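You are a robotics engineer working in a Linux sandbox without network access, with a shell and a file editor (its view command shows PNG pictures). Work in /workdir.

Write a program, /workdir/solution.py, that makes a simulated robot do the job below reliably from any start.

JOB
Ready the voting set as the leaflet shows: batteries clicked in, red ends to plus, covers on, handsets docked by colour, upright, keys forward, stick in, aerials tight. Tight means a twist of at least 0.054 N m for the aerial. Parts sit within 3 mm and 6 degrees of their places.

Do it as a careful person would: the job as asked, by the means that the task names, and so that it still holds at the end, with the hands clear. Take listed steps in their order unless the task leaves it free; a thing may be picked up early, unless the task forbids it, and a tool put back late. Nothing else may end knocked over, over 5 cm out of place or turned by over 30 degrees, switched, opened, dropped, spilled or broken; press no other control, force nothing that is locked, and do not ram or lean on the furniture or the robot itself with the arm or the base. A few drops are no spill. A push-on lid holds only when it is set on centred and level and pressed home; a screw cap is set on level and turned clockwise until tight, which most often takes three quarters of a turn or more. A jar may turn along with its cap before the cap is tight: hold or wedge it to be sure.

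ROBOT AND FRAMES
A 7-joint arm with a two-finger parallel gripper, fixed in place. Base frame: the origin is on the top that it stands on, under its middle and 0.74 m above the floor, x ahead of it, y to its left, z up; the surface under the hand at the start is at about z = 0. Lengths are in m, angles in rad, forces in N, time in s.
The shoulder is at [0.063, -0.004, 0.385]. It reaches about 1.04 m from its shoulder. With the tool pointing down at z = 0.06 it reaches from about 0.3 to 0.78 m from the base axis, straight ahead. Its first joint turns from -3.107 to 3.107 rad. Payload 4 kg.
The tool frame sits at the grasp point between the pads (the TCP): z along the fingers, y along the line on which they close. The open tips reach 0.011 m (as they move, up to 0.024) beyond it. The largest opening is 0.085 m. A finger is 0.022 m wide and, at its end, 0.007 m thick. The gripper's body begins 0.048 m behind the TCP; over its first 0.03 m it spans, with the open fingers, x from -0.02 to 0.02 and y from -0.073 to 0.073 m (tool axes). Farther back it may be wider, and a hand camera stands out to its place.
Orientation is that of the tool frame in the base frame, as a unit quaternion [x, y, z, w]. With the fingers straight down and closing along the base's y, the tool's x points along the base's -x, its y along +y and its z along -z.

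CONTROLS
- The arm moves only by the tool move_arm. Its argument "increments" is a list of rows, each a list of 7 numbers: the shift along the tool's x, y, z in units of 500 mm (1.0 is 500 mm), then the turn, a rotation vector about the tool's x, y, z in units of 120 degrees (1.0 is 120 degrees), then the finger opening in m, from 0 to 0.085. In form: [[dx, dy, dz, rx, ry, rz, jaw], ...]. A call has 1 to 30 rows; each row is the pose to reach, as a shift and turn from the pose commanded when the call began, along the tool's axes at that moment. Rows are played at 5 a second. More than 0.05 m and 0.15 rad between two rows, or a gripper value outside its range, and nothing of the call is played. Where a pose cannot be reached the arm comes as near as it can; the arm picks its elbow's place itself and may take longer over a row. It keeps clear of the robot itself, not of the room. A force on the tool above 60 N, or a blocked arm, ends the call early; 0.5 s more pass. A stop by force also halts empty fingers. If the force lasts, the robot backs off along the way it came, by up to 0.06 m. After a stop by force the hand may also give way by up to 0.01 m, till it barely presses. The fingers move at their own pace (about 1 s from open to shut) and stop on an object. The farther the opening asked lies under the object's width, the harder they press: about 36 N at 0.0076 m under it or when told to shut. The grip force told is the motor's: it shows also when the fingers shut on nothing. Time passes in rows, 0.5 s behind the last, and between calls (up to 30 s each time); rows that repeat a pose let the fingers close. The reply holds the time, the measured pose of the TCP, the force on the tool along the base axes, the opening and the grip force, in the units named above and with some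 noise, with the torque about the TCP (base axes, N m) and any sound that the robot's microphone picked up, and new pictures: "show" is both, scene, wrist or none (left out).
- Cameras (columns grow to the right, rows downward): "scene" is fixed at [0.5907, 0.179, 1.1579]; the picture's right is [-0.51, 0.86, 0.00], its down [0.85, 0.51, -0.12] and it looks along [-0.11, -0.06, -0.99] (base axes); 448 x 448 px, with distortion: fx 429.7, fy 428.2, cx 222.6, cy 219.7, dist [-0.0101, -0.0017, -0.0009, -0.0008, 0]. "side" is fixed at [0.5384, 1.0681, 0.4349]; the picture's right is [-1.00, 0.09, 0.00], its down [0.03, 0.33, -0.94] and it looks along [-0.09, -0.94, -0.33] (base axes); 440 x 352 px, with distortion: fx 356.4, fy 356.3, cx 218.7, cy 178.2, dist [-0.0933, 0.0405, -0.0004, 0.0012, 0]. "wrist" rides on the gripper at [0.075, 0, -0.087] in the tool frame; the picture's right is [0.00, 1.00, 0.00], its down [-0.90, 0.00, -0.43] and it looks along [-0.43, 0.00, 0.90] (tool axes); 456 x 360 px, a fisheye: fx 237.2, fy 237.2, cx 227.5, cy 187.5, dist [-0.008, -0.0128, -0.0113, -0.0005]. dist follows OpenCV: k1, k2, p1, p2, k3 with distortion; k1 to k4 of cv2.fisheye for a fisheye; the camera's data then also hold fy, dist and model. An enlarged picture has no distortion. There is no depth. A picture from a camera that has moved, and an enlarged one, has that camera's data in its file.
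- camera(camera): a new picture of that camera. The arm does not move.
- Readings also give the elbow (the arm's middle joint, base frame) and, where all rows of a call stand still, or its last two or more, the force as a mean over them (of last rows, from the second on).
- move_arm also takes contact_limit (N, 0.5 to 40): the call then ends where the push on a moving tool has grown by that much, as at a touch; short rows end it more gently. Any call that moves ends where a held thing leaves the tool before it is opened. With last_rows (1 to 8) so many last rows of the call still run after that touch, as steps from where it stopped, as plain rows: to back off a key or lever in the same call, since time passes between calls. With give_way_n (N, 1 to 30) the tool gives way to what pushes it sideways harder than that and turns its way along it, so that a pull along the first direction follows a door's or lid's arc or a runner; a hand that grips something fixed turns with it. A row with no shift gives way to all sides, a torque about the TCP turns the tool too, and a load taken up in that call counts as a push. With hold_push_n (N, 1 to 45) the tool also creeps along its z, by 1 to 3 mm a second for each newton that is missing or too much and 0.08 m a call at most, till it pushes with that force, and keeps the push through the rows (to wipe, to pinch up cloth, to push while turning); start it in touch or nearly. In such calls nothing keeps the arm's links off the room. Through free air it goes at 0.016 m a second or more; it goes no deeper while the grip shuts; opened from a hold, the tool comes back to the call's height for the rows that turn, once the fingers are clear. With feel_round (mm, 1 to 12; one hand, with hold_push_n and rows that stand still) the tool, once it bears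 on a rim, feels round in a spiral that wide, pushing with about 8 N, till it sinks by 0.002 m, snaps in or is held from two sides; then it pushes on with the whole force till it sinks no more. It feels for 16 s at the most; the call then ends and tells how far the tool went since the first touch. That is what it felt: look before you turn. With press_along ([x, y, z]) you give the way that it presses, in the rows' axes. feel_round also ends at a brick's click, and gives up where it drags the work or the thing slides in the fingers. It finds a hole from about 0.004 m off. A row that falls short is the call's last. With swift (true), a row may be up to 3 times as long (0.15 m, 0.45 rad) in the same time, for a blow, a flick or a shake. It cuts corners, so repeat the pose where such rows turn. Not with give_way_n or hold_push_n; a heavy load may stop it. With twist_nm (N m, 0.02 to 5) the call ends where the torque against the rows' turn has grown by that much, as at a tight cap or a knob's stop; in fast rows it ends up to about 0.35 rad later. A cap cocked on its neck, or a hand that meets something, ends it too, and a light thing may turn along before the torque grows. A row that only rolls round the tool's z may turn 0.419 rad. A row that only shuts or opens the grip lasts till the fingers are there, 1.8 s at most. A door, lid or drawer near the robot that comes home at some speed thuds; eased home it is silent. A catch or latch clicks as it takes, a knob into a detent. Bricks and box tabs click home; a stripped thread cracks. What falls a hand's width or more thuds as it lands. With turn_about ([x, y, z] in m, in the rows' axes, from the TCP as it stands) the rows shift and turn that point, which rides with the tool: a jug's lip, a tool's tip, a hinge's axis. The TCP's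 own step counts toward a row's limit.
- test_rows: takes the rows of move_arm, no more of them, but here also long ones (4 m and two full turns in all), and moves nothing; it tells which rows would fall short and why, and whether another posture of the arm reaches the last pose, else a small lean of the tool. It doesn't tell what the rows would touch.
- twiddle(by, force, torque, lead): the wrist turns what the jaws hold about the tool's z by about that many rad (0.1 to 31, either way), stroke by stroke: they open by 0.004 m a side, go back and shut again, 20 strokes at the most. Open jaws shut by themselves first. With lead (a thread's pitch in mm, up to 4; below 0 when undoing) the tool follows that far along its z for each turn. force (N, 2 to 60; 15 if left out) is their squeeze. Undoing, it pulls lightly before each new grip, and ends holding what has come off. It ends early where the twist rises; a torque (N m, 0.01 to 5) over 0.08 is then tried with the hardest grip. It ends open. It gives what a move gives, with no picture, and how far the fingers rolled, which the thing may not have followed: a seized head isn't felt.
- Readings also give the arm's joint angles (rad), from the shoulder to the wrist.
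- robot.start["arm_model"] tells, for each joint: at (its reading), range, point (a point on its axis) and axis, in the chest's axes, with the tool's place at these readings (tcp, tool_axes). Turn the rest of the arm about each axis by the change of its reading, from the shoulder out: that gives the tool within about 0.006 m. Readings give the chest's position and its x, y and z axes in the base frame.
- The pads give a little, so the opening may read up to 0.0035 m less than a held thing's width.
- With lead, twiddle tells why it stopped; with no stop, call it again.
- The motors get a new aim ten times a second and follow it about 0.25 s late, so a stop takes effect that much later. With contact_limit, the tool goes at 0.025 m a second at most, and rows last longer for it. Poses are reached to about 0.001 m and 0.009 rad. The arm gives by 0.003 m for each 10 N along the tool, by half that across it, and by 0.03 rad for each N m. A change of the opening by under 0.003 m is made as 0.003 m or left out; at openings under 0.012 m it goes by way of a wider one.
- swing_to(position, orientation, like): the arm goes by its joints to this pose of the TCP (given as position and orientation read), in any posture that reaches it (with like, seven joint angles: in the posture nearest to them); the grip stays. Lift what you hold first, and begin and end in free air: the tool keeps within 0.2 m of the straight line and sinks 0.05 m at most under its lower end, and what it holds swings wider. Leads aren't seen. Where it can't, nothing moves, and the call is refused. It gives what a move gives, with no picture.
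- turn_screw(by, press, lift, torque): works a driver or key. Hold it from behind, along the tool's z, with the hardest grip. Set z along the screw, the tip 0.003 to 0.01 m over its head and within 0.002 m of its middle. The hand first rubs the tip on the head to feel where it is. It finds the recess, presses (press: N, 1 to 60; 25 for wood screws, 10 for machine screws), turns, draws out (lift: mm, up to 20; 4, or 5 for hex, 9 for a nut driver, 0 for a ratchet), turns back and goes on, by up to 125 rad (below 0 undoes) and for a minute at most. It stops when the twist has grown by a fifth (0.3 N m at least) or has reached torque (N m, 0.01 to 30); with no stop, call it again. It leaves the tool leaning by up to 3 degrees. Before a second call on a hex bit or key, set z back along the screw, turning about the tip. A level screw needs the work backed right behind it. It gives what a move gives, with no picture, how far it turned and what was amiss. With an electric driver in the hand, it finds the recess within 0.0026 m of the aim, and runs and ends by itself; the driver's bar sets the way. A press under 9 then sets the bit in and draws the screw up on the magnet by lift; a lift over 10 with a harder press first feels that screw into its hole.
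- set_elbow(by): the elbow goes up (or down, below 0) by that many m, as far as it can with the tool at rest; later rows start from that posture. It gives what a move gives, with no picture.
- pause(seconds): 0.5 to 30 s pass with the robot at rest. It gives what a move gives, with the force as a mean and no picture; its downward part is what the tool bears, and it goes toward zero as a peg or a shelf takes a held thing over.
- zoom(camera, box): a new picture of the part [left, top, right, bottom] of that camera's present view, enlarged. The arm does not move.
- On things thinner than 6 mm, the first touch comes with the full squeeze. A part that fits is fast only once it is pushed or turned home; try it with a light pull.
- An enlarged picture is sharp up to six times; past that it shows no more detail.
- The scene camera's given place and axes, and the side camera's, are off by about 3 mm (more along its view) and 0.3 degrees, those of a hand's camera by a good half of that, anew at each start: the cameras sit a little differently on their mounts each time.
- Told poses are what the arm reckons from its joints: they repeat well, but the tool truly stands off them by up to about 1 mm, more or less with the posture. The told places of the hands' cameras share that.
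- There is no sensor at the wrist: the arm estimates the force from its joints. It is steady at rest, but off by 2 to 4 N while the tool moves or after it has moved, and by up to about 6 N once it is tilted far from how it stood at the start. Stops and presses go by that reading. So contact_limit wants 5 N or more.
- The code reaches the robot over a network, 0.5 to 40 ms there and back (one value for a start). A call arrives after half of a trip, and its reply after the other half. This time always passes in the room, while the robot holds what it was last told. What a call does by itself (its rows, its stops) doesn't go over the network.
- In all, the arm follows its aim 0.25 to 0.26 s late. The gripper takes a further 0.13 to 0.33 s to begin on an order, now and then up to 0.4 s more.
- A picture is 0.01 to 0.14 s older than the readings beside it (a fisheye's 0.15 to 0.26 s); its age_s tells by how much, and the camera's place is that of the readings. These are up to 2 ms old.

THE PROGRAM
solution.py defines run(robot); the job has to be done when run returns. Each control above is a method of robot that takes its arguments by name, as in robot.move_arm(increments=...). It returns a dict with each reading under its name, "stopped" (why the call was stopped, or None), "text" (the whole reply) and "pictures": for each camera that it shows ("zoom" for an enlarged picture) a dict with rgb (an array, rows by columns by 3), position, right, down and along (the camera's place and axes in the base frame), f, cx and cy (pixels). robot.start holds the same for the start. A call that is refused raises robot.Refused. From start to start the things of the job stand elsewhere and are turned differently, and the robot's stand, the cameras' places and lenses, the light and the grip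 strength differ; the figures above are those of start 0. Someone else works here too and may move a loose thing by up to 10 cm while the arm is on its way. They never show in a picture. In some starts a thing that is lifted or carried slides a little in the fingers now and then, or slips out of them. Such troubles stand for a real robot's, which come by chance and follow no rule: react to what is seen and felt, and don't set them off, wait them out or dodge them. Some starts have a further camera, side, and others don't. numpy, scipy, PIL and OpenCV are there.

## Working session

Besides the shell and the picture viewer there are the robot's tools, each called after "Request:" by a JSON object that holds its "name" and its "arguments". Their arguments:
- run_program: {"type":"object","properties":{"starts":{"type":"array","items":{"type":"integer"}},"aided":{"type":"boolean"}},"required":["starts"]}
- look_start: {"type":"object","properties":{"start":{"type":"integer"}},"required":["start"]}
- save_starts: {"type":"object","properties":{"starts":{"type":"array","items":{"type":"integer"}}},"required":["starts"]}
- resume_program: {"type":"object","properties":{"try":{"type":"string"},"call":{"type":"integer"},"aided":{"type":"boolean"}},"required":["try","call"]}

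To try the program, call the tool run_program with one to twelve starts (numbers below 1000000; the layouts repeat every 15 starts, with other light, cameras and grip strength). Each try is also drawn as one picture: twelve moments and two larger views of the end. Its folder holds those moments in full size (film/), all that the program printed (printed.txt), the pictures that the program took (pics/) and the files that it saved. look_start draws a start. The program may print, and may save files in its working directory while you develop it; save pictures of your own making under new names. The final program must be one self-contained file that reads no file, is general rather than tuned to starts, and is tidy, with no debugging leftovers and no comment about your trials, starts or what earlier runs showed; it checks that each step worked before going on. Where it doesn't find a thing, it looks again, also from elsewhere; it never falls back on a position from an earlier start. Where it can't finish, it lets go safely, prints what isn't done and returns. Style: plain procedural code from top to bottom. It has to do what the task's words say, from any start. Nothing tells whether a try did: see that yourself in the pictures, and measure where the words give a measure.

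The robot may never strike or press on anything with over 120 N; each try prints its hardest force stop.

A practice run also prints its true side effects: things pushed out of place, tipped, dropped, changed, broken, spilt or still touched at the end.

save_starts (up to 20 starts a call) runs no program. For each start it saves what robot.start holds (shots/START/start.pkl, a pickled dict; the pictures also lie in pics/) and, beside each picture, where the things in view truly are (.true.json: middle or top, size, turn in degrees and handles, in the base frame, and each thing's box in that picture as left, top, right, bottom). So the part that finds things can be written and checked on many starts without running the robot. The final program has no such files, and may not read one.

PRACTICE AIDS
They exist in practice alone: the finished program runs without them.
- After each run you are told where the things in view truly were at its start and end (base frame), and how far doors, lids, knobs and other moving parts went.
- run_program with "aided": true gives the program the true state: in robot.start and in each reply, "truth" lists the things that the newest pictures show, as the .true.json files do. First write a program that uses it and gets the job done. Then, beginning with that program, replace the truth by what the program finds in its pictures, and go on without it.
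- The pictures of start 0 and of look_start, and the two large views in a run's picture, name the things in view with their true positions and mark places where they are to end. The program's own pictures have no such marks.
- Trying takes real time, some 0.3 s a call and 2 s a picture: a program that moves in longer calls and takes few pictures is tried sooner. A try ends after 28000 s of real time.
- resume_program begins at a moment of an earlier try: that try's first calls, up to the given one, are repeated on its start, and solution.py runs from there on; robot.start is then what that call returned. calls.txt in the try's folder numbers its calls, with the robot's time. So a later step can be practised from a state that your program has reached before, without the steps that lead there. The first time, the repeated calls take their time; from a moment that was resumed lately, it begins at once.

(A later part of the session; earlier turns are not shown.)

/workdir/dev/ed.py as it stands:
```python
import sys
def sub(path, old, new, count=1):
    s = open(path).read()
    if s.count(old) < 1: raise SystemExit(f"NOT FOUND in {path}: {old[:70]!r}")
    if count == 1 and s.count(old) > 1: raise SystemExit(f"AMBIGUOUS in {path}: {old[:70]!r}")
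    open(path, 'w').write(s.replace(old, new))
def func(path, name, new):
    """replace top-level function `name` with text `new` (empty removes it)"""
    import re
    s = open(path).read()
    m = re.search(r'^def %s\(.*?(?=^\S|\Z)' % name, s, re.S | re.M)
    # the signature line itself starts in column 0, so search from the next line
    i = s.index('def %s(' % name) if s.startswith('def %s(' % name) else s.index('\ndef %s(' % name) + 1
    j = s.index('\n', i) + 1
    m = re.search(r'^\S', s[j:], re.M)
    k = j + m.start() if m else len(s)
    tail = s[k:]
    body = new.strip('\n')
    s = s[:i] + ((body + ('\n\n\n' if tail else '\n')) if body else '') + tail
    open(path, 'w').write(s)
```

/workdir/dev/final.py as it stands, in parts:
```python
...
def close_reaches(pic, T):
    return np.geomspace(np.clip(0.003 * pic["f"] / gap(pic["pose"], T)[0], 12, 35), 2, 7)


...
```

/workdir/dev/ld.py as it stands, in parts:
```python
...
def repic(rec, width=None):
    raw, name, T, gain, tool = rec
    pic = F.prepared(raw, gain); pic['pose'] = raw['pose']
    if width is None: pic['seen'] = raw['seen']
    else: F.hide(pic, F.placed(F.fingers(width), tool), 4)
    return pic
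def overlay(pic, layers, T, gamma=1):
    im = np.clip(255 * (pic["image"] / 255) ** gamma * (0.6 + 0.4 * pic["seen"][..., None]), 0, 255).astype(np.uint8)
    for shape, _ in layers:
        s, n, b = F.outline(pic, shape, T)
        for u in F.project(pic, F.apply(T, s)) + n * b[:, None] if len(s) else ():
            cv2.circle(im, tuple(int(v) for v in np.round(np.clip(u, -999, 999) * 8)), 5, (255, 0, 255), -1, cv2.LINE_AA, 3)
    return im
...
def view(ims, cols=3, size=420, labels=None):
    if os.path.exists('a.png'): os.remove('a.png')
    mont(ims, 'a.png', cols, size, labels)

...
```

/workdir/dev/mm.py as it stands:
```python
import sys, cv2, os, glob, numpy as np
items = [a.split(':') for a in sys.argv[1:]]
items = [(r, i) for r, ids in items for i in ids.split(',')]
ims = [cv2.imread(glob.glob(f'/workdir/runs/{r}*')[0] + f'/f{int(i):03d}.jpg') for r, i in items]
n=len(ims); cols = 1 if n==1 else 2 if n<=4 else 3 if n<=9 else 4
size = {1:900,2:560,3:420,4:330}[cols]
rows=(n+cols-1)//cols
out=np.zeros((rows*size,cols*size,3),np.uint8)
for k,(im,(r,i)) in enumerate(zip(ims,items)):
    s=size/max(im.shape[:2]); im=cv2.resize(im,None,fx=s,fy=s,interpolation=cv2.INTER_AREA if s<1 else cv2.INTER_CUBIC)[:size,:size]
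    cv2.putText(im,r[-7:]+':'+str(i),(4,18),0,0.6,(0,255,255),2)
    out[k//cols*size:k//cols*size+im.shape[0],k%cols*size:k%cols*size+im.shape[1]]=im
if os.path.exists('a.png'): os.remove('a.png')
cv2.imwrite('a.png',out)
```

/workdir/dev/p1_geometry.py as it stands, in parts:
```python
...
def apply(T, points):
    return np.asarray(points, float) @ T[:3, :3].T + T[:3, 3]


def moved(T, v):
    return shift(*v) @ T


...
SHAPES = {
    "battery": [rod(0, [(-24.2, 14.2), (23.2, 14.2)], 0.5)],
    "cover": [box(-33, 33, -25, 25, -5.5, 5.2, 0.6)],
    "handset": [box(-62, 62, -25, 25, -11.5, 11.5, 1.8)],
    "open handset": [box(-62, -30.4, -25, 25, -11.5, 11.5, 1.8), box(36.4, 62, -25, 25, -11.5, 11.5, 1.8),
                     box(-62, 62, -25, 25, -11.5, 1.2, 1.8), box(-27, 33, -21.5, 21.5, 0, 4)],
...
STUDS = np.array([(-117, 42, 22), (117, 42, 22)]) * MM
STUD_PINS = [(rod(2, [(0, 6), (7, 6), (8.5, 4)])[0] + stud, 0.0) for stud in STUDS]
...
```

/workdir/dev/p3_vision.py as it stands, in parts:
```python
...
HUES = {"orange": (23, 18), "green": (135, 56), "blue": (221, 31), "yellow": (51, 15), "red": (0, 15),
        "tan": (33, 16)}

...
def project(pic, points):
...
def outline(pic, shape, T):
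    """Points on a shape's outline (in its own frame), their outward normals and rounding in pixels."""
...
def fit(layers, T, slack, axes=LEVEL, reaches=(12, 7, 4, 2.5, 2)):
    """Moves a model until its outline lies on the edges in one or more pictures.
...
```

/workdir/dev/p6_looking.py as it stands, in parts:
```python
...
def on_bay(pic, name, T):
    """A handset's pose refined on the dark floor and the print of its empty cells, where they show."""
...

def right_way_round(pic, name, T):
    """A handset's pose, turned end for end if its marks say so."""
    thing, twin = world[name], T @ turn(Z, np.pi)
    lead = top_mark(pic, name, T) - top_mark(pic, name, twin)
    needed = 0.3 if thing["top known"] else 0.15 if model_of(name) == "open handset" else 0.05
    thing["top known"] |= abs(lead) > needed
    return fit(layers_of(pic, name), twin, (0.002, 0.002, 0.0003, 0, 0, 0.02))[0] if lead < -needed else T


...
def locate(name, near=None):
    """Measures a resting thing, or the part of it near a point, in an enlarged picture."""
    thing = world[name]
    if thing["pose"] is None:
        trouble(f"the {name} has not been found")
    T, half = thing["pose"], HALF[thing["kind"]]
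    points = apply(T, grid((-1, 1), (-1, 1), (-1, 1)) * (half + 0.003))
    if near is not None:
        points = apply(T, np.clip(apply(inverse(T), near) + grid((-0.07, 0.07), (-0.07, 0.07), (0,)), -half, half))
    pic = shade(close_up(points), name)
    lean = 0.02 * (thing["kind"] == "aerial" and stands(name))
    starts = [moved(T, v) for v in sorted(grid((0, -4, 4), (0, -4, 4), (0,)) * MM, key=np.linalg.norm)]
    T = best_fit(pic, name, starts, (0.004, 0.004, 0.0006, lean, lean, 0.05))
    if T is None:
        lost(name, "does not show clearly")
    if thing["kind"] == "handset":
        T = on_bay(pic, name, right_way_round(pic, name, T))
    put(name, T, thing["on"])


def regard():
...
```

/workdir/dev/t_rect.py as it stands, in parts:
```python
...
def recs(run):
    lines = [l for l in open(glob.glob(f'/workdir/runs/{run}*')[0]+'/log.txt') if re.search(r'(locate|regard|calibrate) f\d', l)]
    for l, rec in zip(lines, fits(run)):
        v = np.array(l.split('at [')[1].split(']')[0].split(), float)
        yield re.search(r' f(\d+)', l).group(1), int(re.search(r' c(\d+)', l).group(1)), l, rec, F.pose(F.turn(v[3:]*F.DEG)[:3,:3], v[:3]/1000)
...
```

```bash
cd /workdir/dev; cat ld.py; cat tail_dev.py; cat build.sh; cat sm.sh dt.sh lg.sh rd.sh
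```

```text
import pickle, sys, numpy as np
sys.path.insert(0, '/workdir/dev')
import final as F
def load(run, call):
    import glob; f = open(glob.glob(f'/workdir/runs/{run}*')[0] + '/states.pkl', 'rb'); best = None
    while True:
        try:
            s = pickle.load(f); c = pickle.load(f)
        except Exception: break
        if c > call: break
        best = s, c
    (b, w), c = best
    F.bot.clear(); F.bot.update(b); F.world.clear(); F.world.update(w)
    return c
def show(T):
    return "None" if T is None else "[" + " ".join(f"{v:.1f}" for v in np.r_[T[:3, 3] * 1000, F.rotvec(T) / F.DEG]) + "]"
import glob, cv2, os
def fits(run):
    f = open(glob.glob(f'/workdir/runs/{run}*')[0] + '/fits.pkl', 'rb'); out = []
    while True:
        try: out.append(pickle.load(f))
        except Exception: return out
def repic(rec, width=None):
    raw, name, T, gain, tool = rec
    pic = F.prepared(raw, gain); pic['pose'] = raw['pose']
    if width is None: pic['seen'] = raw['seen']
    else: F.hide(pic, F.placed(F.fingers(width), tool), 4)
    return pic
def overlay(pic, layers, T, gamma=1):
    im = np.clip(255 * (pic["image"] / 255) ** gamma * (0.6 + 0.4 * pic["seen"][..., None]), 0, 255).astype(np.uint8)
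    for shape, _ in layers:
        s, n, b = F.outline(pic, shape, T)
        for u in F.project(pic, F.apply(T, s)) + n * b[:, None] if len(s) else ():
            cv2.circle(im, tuple(int(v) for v in np.round(np.clip(u, -999, 999) * 8)), 5, (255, 0, 255), -1, cv2.LINE_AA, 3)
    return im
from mont import mont
def view(ims, cols=3, size=420, labels=None):
    if os.path.exists('a.png'): os.remove('a.png')
    mont(ims, 'a.png', cols, size, labels)

def falls(run):
    f = open(glob.glob(f'/workdir/runs/{run}*')[0] + '/falls.pkl', 'rb')
    while True:
        try: pics, name, spots, state, truth = pickle.load(f)
        except Exception: return
        for pic in pics:
            pic['image'] = pic['image'].astype(np.float32); pic['seen'] = pic['seen'].astype(np.float32)
            pic['hsv'] = cv2.cvtColor(pic['image'] + 3, cv2.COLOR_RGB2HSV); pic['maps'] = {}
        b, w = pickle.loads(state)
        F.bot.clear(); F.bot.update(b); F.world.clear(); F.world.update(w)
        yield pics, name, spots.astype(float), truth
def err(name, T, truth):
    if T is None: return 'None'
    k = F.world[name]['kind']
    dy = (F.yaw_of(T) / F.DEG - truth['yaw'] + 90) % 180 - 90
    tilt = np.arccos(np.clip(T[2, 2], -1, 1)) / F.DEG if k != 'battery' else np.arcsin(abs(T[2, 0])) / F.DEG
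    return '(%5.1f %5.1f %5.1f y%4.0f t%4.0f)' % (*(T[:3, 3] - truth['centre']) * 1000, dy, tilt)


# ================================================================ development logging
import pickle, traceback, time, functools
_log = open("log.txt", "w")
_state = {"depth": 0, "n": 0, "clock": 0, "calls": 0}


def log(*a):
    _log.write(f"{_state['clock']:7.1f} c{_state['calls']:<5d} " + " " * _state["depth"] + " ".join(str(x) for x in a) + "\n")
    _log.flush()


def show(T):
    return "None" if T is None else "[" + " ".join(f"{v:.1f}" for v in np.r_[T[:3, 3] * 1000, rotvec(T) / DEG]) + "]"


def _brief(v):
    if isinstance(v, np.ndarray):
        return show(v) if v.shape == (4, 4) else str(np.round(v, 4).tolist()) if v.size < 8 else "arr"
        return "{" + " ".join(f"{k}={v[k]:.3f}" for k in ("pitch", "offset", "width", "opening", "cost", "total") if k in v) + "}"
    if isinstance(v, float):
        return f"{v:.4f}"
    return "fn" if callable(v) else "list" if isinstance(v, list) and v and not isinstance(v[0], str) else str(v)


def _trace(name, result=True):
    inner = globals()[name]

    def outer(*a, **k):
        log(name, *map(_brief, a))
        _state["depth"] += 1
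        try:
            r = inner(*a, **k)
            if r is not None and result:
                log("->", _brief(r))
            return r
        finally:
            _state["depth"] -= 1
    globals()[name] = outer


for _n in ("survey take line_up press feel_in set_down move_aside press_home "
           "calibrate trouble let_go examine").split() + _EXTRA:
    _trace(_n)
_note = note


def note(reply, still=False):
    _state["clock"] = reply["clock"]
    _note(reply, still)
    heard = [l for l in reply["text"].split("\n") if l.startswith(("heard", "fingers rolled"))]
    if reply["stopped"] or heard:
        log("!!", (reply["stopped"] or "")[:110], heard, "z", round(reply["position"][2] * 1000, 1), "F", reply["force"], "w", reply["width"])
    _all.write(f"{reply['clock']} c{_state['calls']} {show(bot['tool'])} F {reply['force']} M {reply['torque']} w {reply['width']} {reply['grip_force']} q {reply['joint angles']}\n")
    return reply


_all = open("all.txt", "w")
_fit = fit
_fits = []


def fit(layers, T, slack, axes=LEVEL, reaches=(12, 7, 4, 2.5, 2)):
    T2, share = _fit(layers, T, slack, axes, reaches)
    _fits.append((layers[0][0], [l[1:] for l in layers], T, T2, share))
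    del _fits[:-60]
    return T2, share


def _draw_fit(what, name):
    if not _fits:
        return
    now = world[name]["pose"] if name else None
    pic, layers, T, T2, share = next((f for f in _fits if f[3] is now), max(_fits, key=lambda f: f[4]))
    _state["n"] += 1
    im = np.clip(pic["image"] * (0.6 + 0.4 * pic["seen"][..., None]), 0, 255).astype(np.uint8)
    for shape, _ in layers:
        s, n, b = outline(pic, shape, T2)
        for u in project(pic, apply(T2, s)) + n * b[:, None] if len(s) else ():
            cv2.circle(im, tuple(int(v) for v in np.round(np.clip(u, -999, 999) * 8)), 5, (255, 0, 255), -1, cv2.LINE_AA, 3)
    cv2.imwrite(f"f{_state['n']:03d}.jpg", im[..., ::-1])
    pickle.dump(({k: v for k, v in pic.items() if k not in ("image", "hsv", "maps")}, name, _fits[0][2], bot["gain"], bot["tool"]), _pics)
    log(f"{what} f{_state['n']:03d}", name, "d", show(inverse(_fits[0][2]) @ T2), f"share {share:.2f}", "at", show(T2))


_pics = open("fits.pkl", "wb")


def _watch(fn):
    inner = globals()[fn]

    def outer(*a, **k):
        name = a[0] if a else bot["holds"]
        _fits.clear()
        try:
            return inner(*a, **k)
        finally:
            _draw_fit(fn, name)
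    globals()[fn] = outer


for _n in ("regard", "locate", "calibrate"):
    _watch(_n)
_spot = spot


def spot(pic, wanted):
    r = _spot(pic, wanted)
    _state["n"] += 1
    im = np.clip(pic["image"] * (0.6 + 0.4 * pic["seen"][..., None]), 0, 255).astype(np.uint8)
    for name, thing in world.items():
        if thing["pose"] is not None and name not in r:
            for P, _ in body_of(name):
                cv2.polylines(im, [cv2.convexHull(project(pic, P).astype(np.int32))], True, (255, 0, 255), 1)
    cv2.imwrite(f"f{_state['n']:03d}.jpg", im[100:-100, 100:, ::-1])
    log(f"overview f{_state['n']:03d}")
    return r


_look_around = look_around


def look_around():
    before = {n: t["pose"] for n, t in world.items()}
    _look_around()
    for n, T in before.items():
        if T is not None and not world[n]["on"] and (gap(T, world[n]["pose"])[0] > 0.004 or gap(T, world[n]["pose"])[1] > 0.08):
            log("moved", n, show(inverse(T) @ world[n]["pose"]))


_low_way = low_way


def low_way(goal, q):
    t0 = time.process_time()
    way = _low_way(goal, q)
    if way is None:
        log("NO LOW WAY", show(bot["tool"]), show(goal))
    else:
        P = np.array(way)[:, :3, 3]
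        log("low way len %.2f top %.3f %.1fs" % (np.linalg.norm(np.diff(P, axis=0), axis=1).sum(), P[:, 2].max(), time.process_time() - t0), "q", np.round(q, 2).tolist())
    return way


_follow = follow


def follow(way):
    r = _follow(way)
    log("followed", "miss %.4f" % gap(bot["tool"], way[-1])[0], "q", np.round(bot["joints"], 2).tolist())
    return r


_top_mark = top_mark


def top_mark(pic, name, T):
    r = _top_mark(pic, name, T)
    _state["marks"] = _state.get("marks", []) + [r]
    if len(_state["marks"]) == 2:
        log("top lead %.2f" % (_state["marks"][0] - r))
        _state["marks"] = []
    return r


_fallen_pose = fallen_pose
_falls = open("falls.pkl", "wb")


def fallen_pose(pics, name, spots):
    state = pickle.dumps(({k: v for k, v in bot.items() if k != "robot"}, world))
    t0 = time.process_time()
    T = _fallen_pose(pics, name, spots)
    _state["n"] += 1
    ims = []
    for pic in pics:
        im = np.clip(pic["image"] * (0.6 + 0.4 * pic["seen"][..., None]), 0, 255).astype(np.uint8)
        if T is not None:
            for P, _ in placed(SHAPES[world[name]["kind"]], T):
                cv2.polylines(im, [cv2.convexHull(project(pic, P).astype(np.int32))], True, (255, 0, 255), 1)
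            for k, c in ((0, (255, 0, 0)), (2, (0, 255, 255))):
                a, b = project(pic, apply(T, [(0, 0, 0), np.eye(3)[k] * 0.02])).astype(int)
                cv2.line(im, tuple(map(int, a)), tuple(map(int, b)), c, 1)
            if len(pics) == 1 and "table" in pic:
                u, v = np.clip(project(pic, T[:3, 3]).astype(int), 100, 830)
                im = im[v - 100:v + 100, u - 100:u + 100]
        ims.append(cv2.resize(im, (500, 500)))
    ims and cv2.imwrite(f"f{_state['n']:03d}.jpg", np.hstack(ims)[..., ::-1])
    truth = [t for t in _state.get("truth", []) if world[name]["kind"] in t["name"] and (world[name]["colour"] not in COLOURS or world[name]["colour"] in t["name"])]
    near = (T if T is not None else world[name]["last"])[:3, 3]
    truth = min(truth, key=lambda t: np.linalg.norm(t["centre"] - near)) if truth else None
    log(f"fallen f{_state['n']:03d}", name, show(T), "yaw %.0f tilt %.0f" % (yaw_of(T) / DEG, np.arccos(np.clip(T[2, 2], -1, 1)) / DEG) if T is not None else "",
        "truth", truth and (truth["centre"], truth["yaw"], truth["tilt"]), "%.1fs" % (time.process_time() - t0))
    pickle.dump(([{k: (v.astype(np.float16) if k in ("image", "seen") else v) for k, v in pic.items() if k not in ("hsv", "maps", "rgb", "table")} for pic in pics], name, spots.astype(np.float32), state, truth), _falls)
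    _falls.flush()
    return T


class _Robot:
    def __init__(self, robot):
        self._robot, self.Refused, self.start = robot, robot.Refused, robot.start

    def __getattr__(self, name):
        def call(**k):
            if name in ("move_arm", "swing_to", "twiddle"):
                pickle.dump(({k: v for k, v in bot.items() if k != "robot"}, world), _states.setdefault("f", open("states.pkl", "wb")) if "f" not in _states else _states["f"])
                pickle.dump(_state["calls"], _states["f"])
            _state["calls"] += 1
            try:
                reply = getattr(self._robot, name)(**k)
                if reply.get("truth"):
                    t = reply["truth"]
                    t = t if isinstance(t, list) else t.get("things", t)
                    _state["truth"] = t + [o for o in _state.get("truth", []) if o["name"] not in [n["name"] for n in t]]
                return reply
            except self.Refused as e:
                log("REFUSED", name, str(e)[:200])
                raise
        return call


_states = {}
_run = run


def run(robot):
    try:
        if robot.start["clock"] == 0:
            pickle.dump(robot.start, open("start.pkl", "wb"))
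            _run(_Robot(robot))
        else:
            _resume(_Robot(robot))
    except Exception:
        log(traceback.format_exc())
        print("CRASH", traceback.format_exc()[-300:])
    log("end")
    _all.close()
    _pics.close()
    _falls.close()


def _restore(robot, folder, call, skip_survey=True):
    import glob, os
    folder = glob.glob("/workdir/runs/" + folder + "*")[0]
    f = open(folder + "/states.pkl", "rb")
    while True:
        try:
            s, c = pickle.load(f), pickle.load(f)
        except Exception:
            break
        if c > call:
            break
        state = s
    bot.update(state[0]); world.update(state[1])
    bot["robot"] = robot
    bot.update({"calibrated": True}); bot.setdefault("misses", [])
    global survey
    if skip_survey:
        real = survey

        def survey():
            global survey
            survey = real
    for t in world.values():
        t.setdefault("odd", False), t.setdefault("unsure", False), t.setdefault("top known", False), t.setdefault("balked", 0), t.setdefault("blanks", [])
    _state["calls"] = call
    now = robot.start
    path = folder + "/start.pkl"
    robot.start = pickle.load(open(path if os.path.exists(path) else "/workdir/shots/%s/start.pkl" % folder.split("start")[-1], "rb"))
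    pickle.dump(robot.start, open("start.pkl", "wb"))
    if "position" in now:
        note(now)


def _auto(robot, skip_survey=True):
    import glob
    now = robot.start
    for path in sorted(glob.glob("/workdir/runs/*/all.txt")):
        for line in open(path):
            w = line.replace("[", " ").split()
            if len(w) > 4 and abs(float(w[0]) - now["clock"]) < 0.06 and np.abs(np.array(w[2:5], float) / 1000 - now["position"]).max() < 0.001:
                _restore(robot, path.split("/")[-2], int(w[1][1:]), skip_survey)
                log("RESUMED", path, w[1])
                return
    raise Exception("no such moment")


def _resume(robot):
    _auto(robot)
    left = work()
    finish()
    print("Not done:", left)
#!/bin/bash
cd /workdir/dev
cat p1_geometry.py p2_arm.py p3_vision.py p4_space.py p5_plans.py p6_looking.py p6b_fallen.py p7_handling.py p8_job.py > final.py
if [ "$1" = final ]; then cp final.py ../solution.py; else (cat final.py; echo; echo "_EXTRA = '${EXTRA}'.split()"; cat tail_dev.py $1) > ../solution.py; fi
python3 -m py_compile ../solution.py && wc -l final.py; python3 -m pyflakes final.py 2>/dev/null
true
#!/bin/bash
# sm.sh RUN... : summary of steps and troubles
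for r in "$@"; do d=$(ls -d /workdir/runs/$r*|head -1); echo "== $d"
grep -E -e "^ *[0-9.]+ c[0-9]+ +(move_aside|trouble|REFUSED|moved|Traceback|end|shift_dock)" -e '!! [a-z]' -e "Error" $d/log.txt | sed -e 's/-0\.0\b/0/g' -e 's/ 0\.0\b/ 0/g' -e 's/; the commanded pose.*measured o//' -e 's/^ *//' -e 's/  */ /g' -e 's/stopped in row [0-9]*: //' | cut -c1-${W:-130}; done
#!/bin/bash
for r in "$@"; do d=$(ls -d /workdir/runs/$r*|head -1); echo "== $d"
grep -E -e "^ *[0-9.]+ c[0-9]+ +(TEST|GAVE|fallen|move_aside|trouble|REFUSED|moved|Traceback|end|no grasp|press_home)" -e '!! [a-z]' -e "Error" $d/log.txt | grep -v "dropped for the test" | sed -e 's/-0\.0\b/0/g' -e 's/ 0\.0\b/ 0/g' -e 's/; the commanded pose.*measured o//' -e 's/^ *[0-9.]* //' -e 's/  */ /g' -e 's/stopped in row [0-9]*: //' -e 's/\.0\([],)]\)/\1/g' -e 's/\(\[[-0-9.]* [-0-9.]* [-0-9.]*\) [-0-9. ]*\] yaw/\1] yaw/' | cut -c1-${W:-140} | uniq -f1 | head -${N:-70}; done
#!/bin/bash
# lg.sh RUN [from_call [to_call]] : compact log
d=$(ls -d /workdir/runs/$1*|head -1)
awk -v a=${2:-0} -v b=${3:-99999} '{c=substr($2,2)+0} ($2 !~ /^c/) || (c>=a && c<=b)' $d/log.txt | sed -e 's/-0\.0\b/0/g' -e 's/ 0\.0\b/ 0/g' -e 's/; the commanded pose.*measured o//' -e 's/^ *//' | cut -c1-${W:-150}
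#!/bin/bash
# rd.sh RUN from to : readings
d=$(ls -d /workdir/runs/$1*|head -1)
awk -v a=$2 -v b=$3 '{c=substr($2,2)+0} (c>=a && c<=b)' $d/all.txt | cut -d"${D:-q}" -f1
```

```bash
cd /workdir/dev; cat > t_dock.py <<'E'
from t_rect import *
F.HUES['brass'] = (42, 12)
def variants(pic):
    base = [(pic, F.SHAPES['dock'], 'dark'), (pic, F.DOCK_MARKS, 'bright'), (pic, F.DOCK_SLOTS, 'dark')]
    return [base, base + [(pic, F.DOCK_TOP, 'dark')], base + [(pic, F.STUD_PINS, 'bright')], base + [(pic, F.DOCK_TOP, 'dark'), (pic, F.STUD_PINS, 'bright')]]
ims = []
for run in sys.argv[1:]:
    rows = []
    for f, c, l, rec, T in recs(run):
        if 'locate' in l and 'dock' in l:
            pic = repic(rec)
            aim = pic['pose'][:3, 3] + pic['pose'][:3, 2] * (pic['pose'][2, 3] - 0.044) / -pic['pose'][2, 2]
            tip = rec[4][:3, 3] + rec[4][:3, 2] * (rec[4][2, 3] - 0.044) / -rec[4][2, 2]
            cands = np.vstack([F.STUDS, [(0.04, 0.04, 0.022)], [(x / 1000, -0.016, 0.022) for x in F.SLOTS]])
            p = cands[np.argmin(np.linalg.norm(F.apply(T, cands)[:, :2] - rec[4][:2, 3], axis=1))]
            out = []
            for layers in variants(pic):
                T2, share = F.fit(layers, rec[2], (0.004, 0.004, 0.0006, 0, 0, 0.05), reaches=F.close_reaches(pic, rec[2]))
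                out.append((T2, share))
            rows.append((f, p, out))
    if not rows: continue
    ref = rows[0][2][0][0]
    allp = np.array([[o[0] for o in r[2]] for r in rows])
    for f, p, out in rows:
        med = np.median([F.apply(r[2][3][0], p) for r in rows], 0)
        print(run, f, (p * 1000)[:2], ' | '.join('%5.1f %5.1f %5.1f s%.2f' % (*(F.apply(T, p) - med) * 1000, s) for T, s in out))
E
./build.sh >/dev/null; python3 t_dock.py 031_start0 032_start3 028_start1
```

```text
031_start0 003 [40. 40.]  -0.2   0.2   0.1 s0.99 |  -0.2   0.2   0.1 s0.75 |  -0.1   0.1   0.2 s0.93 |  -0.1   0.2   0.1 s0.73
031_start0 004 [40. 40.]  -0.9   0.7  -0.3 s0.90 |  -0.9   0.7  -0.3 s0.69 |  -0.9   0.7  -0.3 s0.78 |  -0.9   0.7  -0.3 s0.64
031_start0 009 [-117.   42.]   0.3  -0.5  -0.1 s0.60 |   0.4  -0.4  -0.3 s0.57 |   0.2  -0.7   0.1 s0.64 |   0.3  -0.6  -0.0 s0.59
031_start0 010 [-117.   42.]   0.2  -0.4  -0.1 s0.98 |   0.2  -0.3  -0.1 s0.68 |   0.1  -0.4   0.0 s1.00 |   0.2  -0.4   0.0 s0.70
031_start0 015 [117.  42.]   0.3  -0.1  -0.1 s0.68 |   0.6  -0.1  -0.0 s0.79 |   0.3  -0.1  -0.2 s0.69 |   0.6  -0.1  -0.0 s0.78
031_start0 016 [117.  42.]  -2.6   2.2  -0.2 s0.47 |  -2.6   2.2  -0.2 s0.41 |  -2.6   2.1  -0.2 s0.39 |   0.3  -0.3   0.1 s0.73
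032_start3 003 [40. 40.]   0.0   0.2   0.2 s0.94 |   0.0   0.1   0.2 s0.73 |   0.0   0.2   0.2 s0.87 |   0.1   0.2   0.1 s0.70
032_start3 004 [40. 40.]   0.3  -0.5   0.1 s0.90 |   0.3  -0.5   0.0 s0.67 |   1.2   0.2   0.1 s0.80 |   1.3  -0.2  -0.3 s0.70
032_start3 006 [40. 40.]  -0.1  -0.5  -0.1 s0.93 |  -0.1  -0.5  -0.1 s0.72 |  -0.1  -0.5  -0.1 s0.86 |  -0.1  -0.5  -0.1 s0.69
032_start3 007 [40. 40.]   0.5  -1.0  -0.1 s0.90 |   0.5  -0.9  -0.0 s0.68 |   1.8  -0.2  -0.2 s0.87 |   1.9  -0.6  -0.6 s0.64
032_start3 014 [-117.   42.]  -0.5   0.7   0.4 s0.98 |  -0.5   0.7   0.4 s0.87 |  -0.5   0.7   0.4 s0.92 |  -0.5   0.8   0.4 s0.83
032_start3 015 [-117.   42.]  -0.7   0.8   0.4 s0.97 |  -0.6   0.9   0.3 s0.85 |  -0.7   0.9   0.4 s0.94 |  -0.6   0.9   0.4 s0.84
028_start1 073 [ 80. -16.]   0.0  -0.6   0.1 s0.95 |   0.0  -0.7   0.2 s0.92 |  -0.0  -0.6   0.1 s0.94 |  -0.0  -0.7   0.2 s0.91
028_start1 074 [ 80. -16.]   0.2  -0.4  -0.0 s0.95 |   0.2  -0.4   0.0 s0.91 |   0.1  -0.4   0.1 s0.94 |   0.1  -0.4   0.1 s0.90
028_start1 079 [  0. -16.]   0.8   0.4  -0.1 s0.99 |   0.8   0.4  -0.1 s0.93 |   0.8   0.4  -0.1 s0.99 |   0.8   0.4  -0.1 s0.93
028_start1 080 [  0. -16.]   0.4   0.2  -0.2 s1.00 |   0.4   0.2  -0.2 s0.93 |   0.4   0.2  -0.2 s1.00 |   0.4   0.2  -0.2 s0.93
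028_start1 085 [-80. -16.]  -0.1  -0.3   0.3 s0.92 |  -0.0  -0.3   0.3 s0.88 |  -0.0  -0.3   0.3 s0.91 |  -0.0  -0.3   0.3 s0.88
028_start1 086 [-80. -16.]   0.2  -0.3   0.5 s0.99 |   0.2  -0.3   0.5 s0.98 |   0.2  -0.2   0.5 s0.98 |   0.2  -0.2   0.4 s0.97
028_start1 092 [40. 40.]  -0.1   0.1  -0.0 s0.96 |  -0.2   0.1  -0.1 s0.77 |  -0.1   0.1   0.0 s0.94 |  -0.1   0.1  -0.1 s0.78
028_start1 093 [40. 40.]  -0.4   0.3  -0.3 s1.00 |  -0.4   0.3  -0.4 s0.78 |  -0.3   0.3  -0.3 s0.98 |  -0.4   0.3  -0.4 s0.79
028_start1 096 [-117.   42.]   0.2  -0.5  -0.3 s0.85 |   0.2  -0.5  -0.5 s0.48 |   0.2  -0.6  -0.3 s0.78 |   0.2  -0.6  -0.4 s0.52
028_start1 097 [-117.   42.]   0.0  -0.2  -0.3 s0.98 |   0.0  -0.2  -0.3 s0.51 |   0.0  -0.3  -0.3 s0.99 |   0.0  -0.3  -0.3 s0.59
028_start1 100 [117.  42.]   0.0   0.6  -0.1 s0.99 |   0.0   0.5   0.0 s0.81 |   0.0   0.5   0.0 s0.92 |   0.0   0.5   0.1 s0.78
028_start1 101 [117.  42.]  -0.1   0.3  -0.0 s0.99 |  -0.0   0.2   0.0 s0.80 |  -0.1   0.2   0.1 s0.99 |  -0.1   0.2   0.1 s0.83
```

```bash
cd /workdir/dev; python3 mm.py 031_start0:15,16 032_start3:4,7 028_start1:96,97; ./lg.sh 031_start0 | grep -E "f01[56]"
```

```text
1457.2 c1129   locate f015 dock d [-0.1 -3.5 0 0 0 0] share 0.86 at [383.3 -41.7 22.0 0 0 -133.8]
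1465.3 c1137  locate f016 dock d [0.3 3.3 0.2 0 0 0.1] share 0.67 at [385.5 -44.2 22.1 0 0 -133.7]
```

View /workdir/dev/a.png

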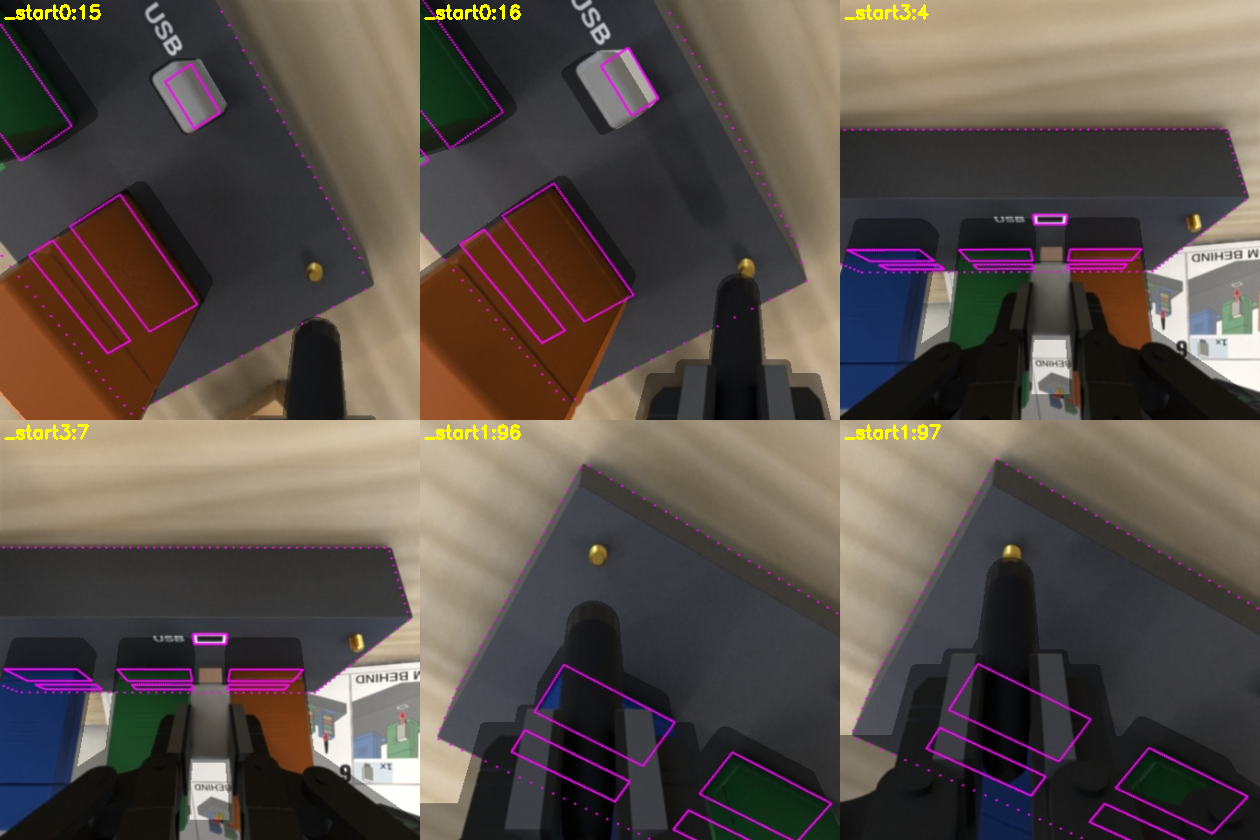

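```bash
cd /workdir/dev; cat > t_dock.py <<'E'
from t_rect import *
F.HUES['brass'] = (42, 15)
ims = []
for run in sys.argv[1:]:
    for f, c, l, rec, T in recs(run):
        if 'locate' in l and 'dock' in l:
            pic = repic(rec)
            k = np.argmin(np.linalg.norm(F.apply(T, F.STUDS)[:, :2] - rec[4][:2, 3], axis=1))
            if np.linalg.norm(F.apply(T, F.STUDS)[k, :2] - rec[4][:2, 3]) > 0.03: continue
            out = []
            for d in ((0, 0), (3, 0), (-3, 0), (0, 3), (0, -3)):
                T0 = F.moved(T, (d[0] / 1000, d[1] / 1000, 0))
                T2, share = F.fit([(pic, [F.STUD_PINS[k]], 'brass')], T0, (0.003, 0.003, 0, 0, 0, 0), reaches=F.close_reaches(pic, T))
                out.append('%5.1f %5.1f s%.2f' % (*(T2 - T)[:2, 3] * 1000, share))
                if d == (0, 0):
                    uv = F.project(pic, F.apply(T2, F.STUDS[k])).astype(int)
                    im = overlay(pic, [], T2)
                    K = 6; x0, y0 = max(0, uv[0] - 30), max(0, uv[1] - 30)
                    im = cv2.resize(im[y0:y0 + 60, x0:x0 + 60], None, fx=K, fy=K, interpolation=cv2.INTER_CUBIC)
                    s, n, b = F.outline(pic, [F.STUD_PINS[k]], T2)
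                    for u in (F.project(pic, F.apply(T2, s)) - (x0, y0) + 0.5) * K: cv2.circle(im, tuple(map(int, u)), 2, (255, 0, 255), -1)
                    ims.append(im)
            print(run, f, ' | '.join(out))
view(ims[:12], 6, 200)
E
python3 t_dock.py 031_start0 032_start3 028_start1
```

```text
031_start0 009  -0.2  -0.0 s0.82 |  -0.2  -0.1 s0.82 |  -0.2  -0.1 s0.82 |  -0.2  -0.0 s0.82 |  -0.2  -0.1 s0.82
031_start0 010  -0.2  -0.2 s0.77 |  -0.1  -0.2 s0.77 |  -0.2  -0.2 s0.77 |  -0.2  -0.2 s0.77 |  -0.2  -0.2 s0.77
031_start0 015   2.4  -2.7 s0.81 |   2.4  -2.7 s0.81 |  -3.0   0.0 s0.00 |   0.0   3.0 s0.00 |   2.4  -2.7 s0.81
031_start0 016  -0.4  -0.3 s0.73 |  -0.4  -0.3 s0.77 |  -0.5  -0.3 s0.73 |  -0.4  -0.3 s0.73 |  -0.4  -0.3 s0.77
032_start3 014  -0.2   0.2 s0.52 |  -0.1   0.2 s0.52 |  -0.2   0.2 s0.55 |  -0.2   0.3 s0.52 |  -0.2   0.2 s0.55
032_start3 015  -0.0   0.1 s0.43 |   0.0   0.1 s0.43 |  -0.1   0.1 s0.43 |   0.0   0.1 s0.47 |  -0.0   0.1 s0.43
028_start1 096  -0.1  -0.1 s0.79 |  -0.1  -0.1 s0.79 |  -0.1  -0.1 s0.79 |  -0.1  -0.1 s0.79 |  -0.1  -0.1 s0.79
028_start1 097  -0.1  -0.2 s0.63 |  -0.1  -0.2 s0.63 |  -0.2  -0.2 s0.63 |  -0.1  -0.2 s0.63 |  -0.1  -0.2 s0.63
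028_start1 100  -0.0  -0.2 s0.79 |  -0.0  -0.2 s0.79 |  -0.0  -0.2 s0.79 |  -0.0  -0.2 s0.79 |  -0.0  -0.2 s0.79
028_start1 101   0.1  -0.2 s0.93 |   0.1  -0.2 s0.93 |   0.0  -0.2 s0.93 |   0.1  -0.2 s0.93 |   0.1  -0.2 s0.93
```

View /workdir/dev/a.png

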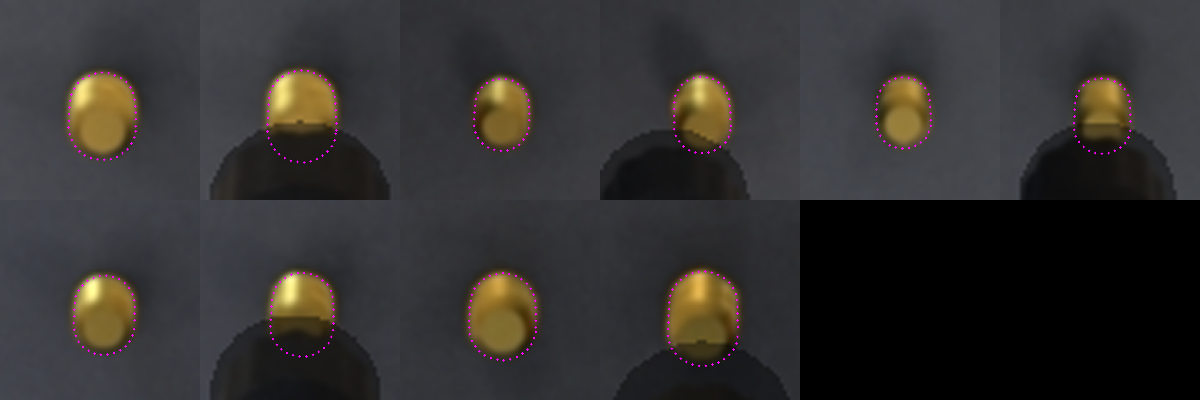

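```bash
cd /workdir/dev; cat > e.py <<'E'
from ed import *
sub('p3_vision.py', '''        "tan": (33, 16)}''', '''        "tan": (33, 16), "brass": (42, 15)}''')
sub('p6_looking.py', '''def right_way_round(pic, name, T):''', '''def on_stud(pic, T, near):
    """The dock's pose shifted onto the stud that stands near a point, if there is one and it shows."""
    for stud, pin in zip(STUDS, STUD_PINS):
        if np.linalg.norm((apply(T, stud) - near)[:2]) < 0.02:
            fitted, share = fit([(pic, [pin], "brass")], T, (0.003, 0.003, 0, 0, 0, 0), reaches=close_reaches(pic, T))
            return fitted if share > 0.4 else T
    return T


def right_way_round(pic, name, T):''')
sub('p6_looking.py', '''        T = on_bay(pic, name, right_way_round(pic, name, T))
''', '''        T = on_bay(pic, name, right_way_round(pic, name, T))
    if name == "dock":
        T = on_stud(pic, T, near)
''')
E
python3 e.py; grep -n 'locate(' p*.py; ./build.sh
```

```text
p6_looking.py:340:def locate(name, near=None):
p7_handling.py:26:            locate(name)
p7_handling.py:74:            locate(target, plan["goal"][:3, 3])
p7_handling.py:132:        locate("dock", goal[:3, 3])
p8_job.py:37:    locate(handset)
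p8_job.py:146:    locate("dock", dock[:3, 3])
p8_job.py:156:    locate("dock", dock[:3, 3])
2343 final.py
```

Request:
{"name": "run_program", "arguments": {"starts": [4,5,7,10], "aided": true}}

```text
start 4: the program ran to its end; ended at 457 s after 347 calls; force stops 0; side effects: none; picture: runs/033_start4/film.png
truly, at the start (base frame, m): voting dock middle [0.67, -0.14, 0.027], turned 134.0 degrees; blue voting handset middle [0.638, -0.263, 0.012], turned -44.0 degrees; green voting handset middle [0.544, -0.407, 0.012], turned -73.0 degrees; orange voting handset middle [0.475, -0.172, 0.012], turned 84.0 degrees; battery middle [0.289, -0.13, 0.007], turned -24.0 degrees; battery middle [0.364, 0.082, 0.007], turned -159.0 degrees; blue battery cover middle [0.313, 0.182, 0.006], turned -68.0 degrees; battery middle [0.366, -0.305, 0.007], turned 141.0 degrees; battery middle [0.195, -0.189, 0.007], turned 106.0 degrees; green battery cover middle [0.481, 0.056, 0.006], turned 74.0 degrees; battery middle [0.507, -0.039, 0.007], turned 106.0 degrees; battery middle [0.387, 0.22, 0.007], turned -104.0 degrees; orange battery cover middle [0.477, 0.197, 0.006], turned -14.0 degrees; aerial middle [0.746, -0.32, 0.05], turned -45.0 degrees; aerial middle [0.817, -0.39, 0.05], turned -45.0 degrees; receiver stick middle [0.781, -0.355, 0.035], turned -45.0 degrees
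truly, at the end (base frame, m): voting dock middle [0.67, -0.14, 0.027], turned 134.0 degrees; blue voting handset middle [0.638, -0.263, 0.012], turned -44.0 degrees; green voting handset middle [0.545, -0.402, 0.012], turned -72.0 degrees; orange voting handset middle [0.479, -0.18, 0.012], turned 83.0 degrees; battery middle [0.289, -0.13, 0.007], turned -24.0 degrees; battery middle [0.554, -0.402, 0.012], turned -73.0 degrees; blue battery cover middle [0.313, 0.182, 0.006], turned -68.0 degrees; battery middle [0.471, -0.175, 0.012], turned 83.0 degrees; battery middle [0.195, -0.189, 0.007], turned 106.0 degrees; green battery cover middle [0.481, 0.056, 0.006], turned 74.0 degrees; battery middle [0.489, -0.178, 0.012], turned 83.0 degrees; battery middle [0.537, -0.408, 0.012], turned -72.0 degrees; orange battery cover middle [0.477, 0.197, 0.006], turned -14.0 degrees; aerial middle [0.746, -0.32, 0.05], turned -45.0 degrees; aerial middle [0.817, -0.39, 0.05], turned -45.0 degrees; receiver stick middle [0.781, -0.355, 0.035], turned -45.0 degrees
batteries in the orange handset: the battery 1 was not between the fingers
batteries in the blue handset: the blue handset lies where the hand cannot get at it
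batteries in the blue handset: the blue handset lies where the hand cannot get at it
batteries in the blue handset: the blue handset lies where the hand cannot get at it
batteries in the blue handset: the blue handset lies where the hand cannot get at it
batteries in the blue handset: the blue handset lies where the hand cannot get at it
batteries in the blue handset: the blue handset lies where the hand cannot get at it
batteries in the blue handset: the blue handset lies where the hand cannot get at it
batteries in the blue handset: the blue handset lies where the hand cannot get at it
Not done: batteries in the blue handset; the orange cover; the green cover; the blue cover; bringing the dock within reach; docking the orange handset; docking the green handset; docking the blue handset; the stick; the left aerial; the right aerial

start 5: the program ran to its end; ended at 1470 s after 1078 calls; force stops 0; side effects: none; picture: runs/033_start5/film.png
truly, at the start (base frame, m): voting dock middle [0.66, -0.171, 0.027], turned -52.0 degrees; blue voting handset middle [0.559, -0.303, 0.012], turned 132.0 degrees; green voting handset middle [0.667, -0.401, 0.012], turned -47.0 degrees; orange voting handset middle [0.456, -0.187, 0.012], turned -45.0 degrees; battery middle [0.29, 0.225, 0.007], turned -123.0 degrees; battery middle [0.453, 0.176, 0.007], turned -18.0 degrees; blue battery cover middle [0.304, 0.128, 0.006], turned 80.0 degrees; battery middle [0.51, 0.042, 0.007], turned -25.0 degrees; battery middle [0.272, -0.124, 0.007], turned -131.0 degrees; green battery cover middle [0.483, -0.038, 0.006], turned -106.0 degrees; battery middle [0.354, -0.204, 0.007], turned -127.0 degrees; battery middle [0.48, -0.325, 0.007], turned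 50.0 degrees; orange battery cover middle [0.409, 0.091, 0.006], turned -43.0 degrees; aerial middle [0.72, -0.36, 0.05], turned -41.0 degrees; aerial middle [0.796, -0.426, 0.05], turned -41.0 degrees; receiver stick middle [0.758, -0.393, 0.035], turned -41.0 degrees
truly, at the end (base frame, m): voting dock middle [0.632, -0.166, 0.027], turned -60.0 degrees; blue voting handset middle [0.578, -0.104, 0.083], turned 30.0 degrees; green voting handset middle [0.618, -0.173, 0.083], turned 27.0 degrees; orange voting handset middle [0.659, -0.243, 0.083], turned 31.0 degrees; battery middle [0.583, -0.112, 0.086], turned 118.0 degrees; battery middle [0.623, -0.181, 0.086], turned -60.0 degrees; blue battery cover middle [0.584, -0.101, 0.086], turned -152.0 degrees; battery middle [0.614, -0.165, 0.086], turned -60.0 degrees; battery middle [0.574, -0.096, 0.086], turned -59.0 degrees; green battery cover middle [0.624, -0.17, 0.086], turned 39.0 degrees; battery middle [0.655, -0.235, 0.086], turned -59.0 degrees; battery middle [0.664, -0.251, 0.086], turned 120.0 degrees; orange battery cover middle [0.664, -0.24, 0.086], turned -144.0 degrees; aerial middle [0.609, -0.043, 0.091], turned 31.0 degrees; aerial middle [0.727, -0.246, 0.091], turned -60.0 degrees; receiver stick middle [0.687, -0.18, 0.058], turned -60.0 degrees
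batteries in the blue handset: the battery 5 was not between the fingers
The voting set is ready.

start 7: the program ran to its end; ended at 1565 s after 1155 calls; force stops 0; side effects: none; picture: runs/033_start7/film.png
truly, at the start (base frame, m): voting dock middle [0.475, 0.073, 0.027], turned -151.0 degrees; blue voting handset middle [0.336, 0.133, 0.012], turned -140.0 degrees; green voting handset middle [0.258, 0.171, 0.012], turned -142.0 degrees; orange voting handset middle [0.374, 0.389, 0.012], turned -32.0 degrees; battery middle [0.587, 0.506, 0.007], turned -13.0 degrees; battery middle [0.446, 0.229, 0.007], turned 19.0 degrees; blue battery cover middle [0.815, 0.375, 0.006], turned -161.0 degrees; battery middle [0.678, 0.348, 0.007], turned 30.0 degrees; battery middle [0.494, 0.281, 0.007], turned 14.0 degrees; green battery cover middle [0.621, 0.261, 0.006], turned -120.0 degrees; battery middle [0.746, 0.429, 0.007], turned 141.0 degrees; battery middle [0.479, 0.437, 0.007], turned 8.0 degrees; orange battery cover middle [0.743, 0.247, 0.006], turned 160.0 degrees; aerial middle [0.289, -0.09, 0.05], turned -119.0 degrees; aerial middle [0.241, -0.177, 0.05], turned -119.0 degrees; receiver stick middle [0.265, -0.133, 0.035], turned -119.0 degrees
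truly, at the end (base frame, m): voting dock middle [0.475, 0.075, 0.027], turned -150.0 degrees; blue voting handset middle [0.537, 0.129, 0.083], turned -61.0 degrees; green voting handset middle [0.467, 0.089, 0.083], turned -60.0 degrees; orange voting handset middle [0.397, 0.049, 0.083], turned -62.0 degrees; battery middle [0.529, 0.124, 0.086], turned 30.0 degrees; battery middle [0.459, 0.084, 0.086], turned 28.0 degrees; blue battery cover middle [0.54, 0.123, 0.086], turned -71.0 degrees; battery middle [0.475, 0.093, 0.086], turned -148.0 degrees; battery middle [0.405, 0.053, 0.086], turned 30.0 degrees; green battery cover middle [0.47, 0.083, 0.086], turned -58.0 degrees; battery middle [0.545, 0.133, 0.086], turned -150.0 degrees; battery middle [0.389, 0.044, 0.086], turned 30.0 degrees; orange battery cover middle [0.4, 0.044, 0.086], turned -172.0 degrees; aerial middle [0.394, -0.02, 0.091], turned -104.0 degrees; aerial middle [0.597, 0.096, 0.091], turned -104.0 degrees; receiver stick middle [0.46, 0.02, 0.058], turned -149.0 degrees
the orange cover: the orange cover was not between the fingers
The voting set is ready.

start 10: the program ran to its end; ended at 1571 s after 1086 calls; force stops 0; side effects: none; picture: runs/033_start10/film.png
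truly, at the start (base frame, m): voting dock middle [0.38, -0.117, 0.027], turned -116.0 degrees; blue voting handset middle [0.229, 0.023, 0.012], turned -22.0 degrees; green voting handset middle [0.099, -0.201, 0.012], turned -114.0 degrees; orange voting handset middle [0.293, 0.122, 0.012], turned 108.0 degrees; battery middle [0.422, 0.089, 0.007], turned -31.0 degrees; battery middle [0.397, 0.37, 0.007], turned -179.0 degrees; blue battery cover middle [0.69, 0.236, 0.006], turned -137.0 degrees; battery middle [0.413, 0.27, 0.007], turned 168.0 degrees; battery middle [0.566, 0.385, 0.007], turned -23.0 degrees; green battery cover middle [0.509, 0.067, 0.006], turned -149.0 degrees; battery middle [0.609, 0.037, 0.007], turned -48.0 degrees; battery middle [0.603, 0.159, 0.007], turned 162.0 degrees; orange battery cover middle [0.7, 0.109, 0.006], turned 161.0 degrees; aerial middle [0.25, -0.304, 0.05], turned -129.0 degrees; aerial middle [0.187, -0.382, 0.05], turned -129.0 degrees; receiver stick middle [0.219, -0.343, 0.035], turned -129.0 degrees
truly, at the end (base frame, m): voting dock middle [0.38, -0.116, 0.027], turned -116.0 degrees; blue voting handset middle [0.401, -0.037, 0.083], turned -28.0 degrees; green voting handset middle [0.366, -0.109, 0.083], turned -27.0 degrees; orange voting handset middle [0.33, -0.181, 0.083], turned -26.0 degrees; battery middle [0.371, -0.101, 0.086], turned 55.0 degrees; battery middle [0.327, -0.189, 0.086], turned -114.0 degrees; blue battery cover middle [0.407, -0.04, 0.086], turned -174.0 degrees; battery middle [0.335, -0.173, 0.086], turned -37.0 degrees; battery middle [0.362, -0.117, 0.086], turned 63.0 degrees; green battery cover middle [0.371, -0.112, 0.086], turned 166.0 degrees; battery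 middle [0.398, -0.045, 0.086], turned 64.0 degrees; battery middle [0.406, -0.029, 0.086], turned -116.0 degrees; orange battery cover middle [0.336, -0.183, 0.086], turned 58.0 degrees; aerial middle [0.47, -0.03, 0.091], turned -72.0 degrees; aerial middle [0.365, -0.239, 0.091], turned -71.0 degrees; receiver stick middle [0.398, -0.169, 0.058], turned -118.0 degrees
batteries in the orange handset: the battery 2 slipped out of the fingers
batteries in the orange handset: the battery 2 was not between the fingers
docking the green handset: the green handset slipped out of the fingers
docking the green handset: the green handset slipped out of the fingers
The voting set is ready.
```

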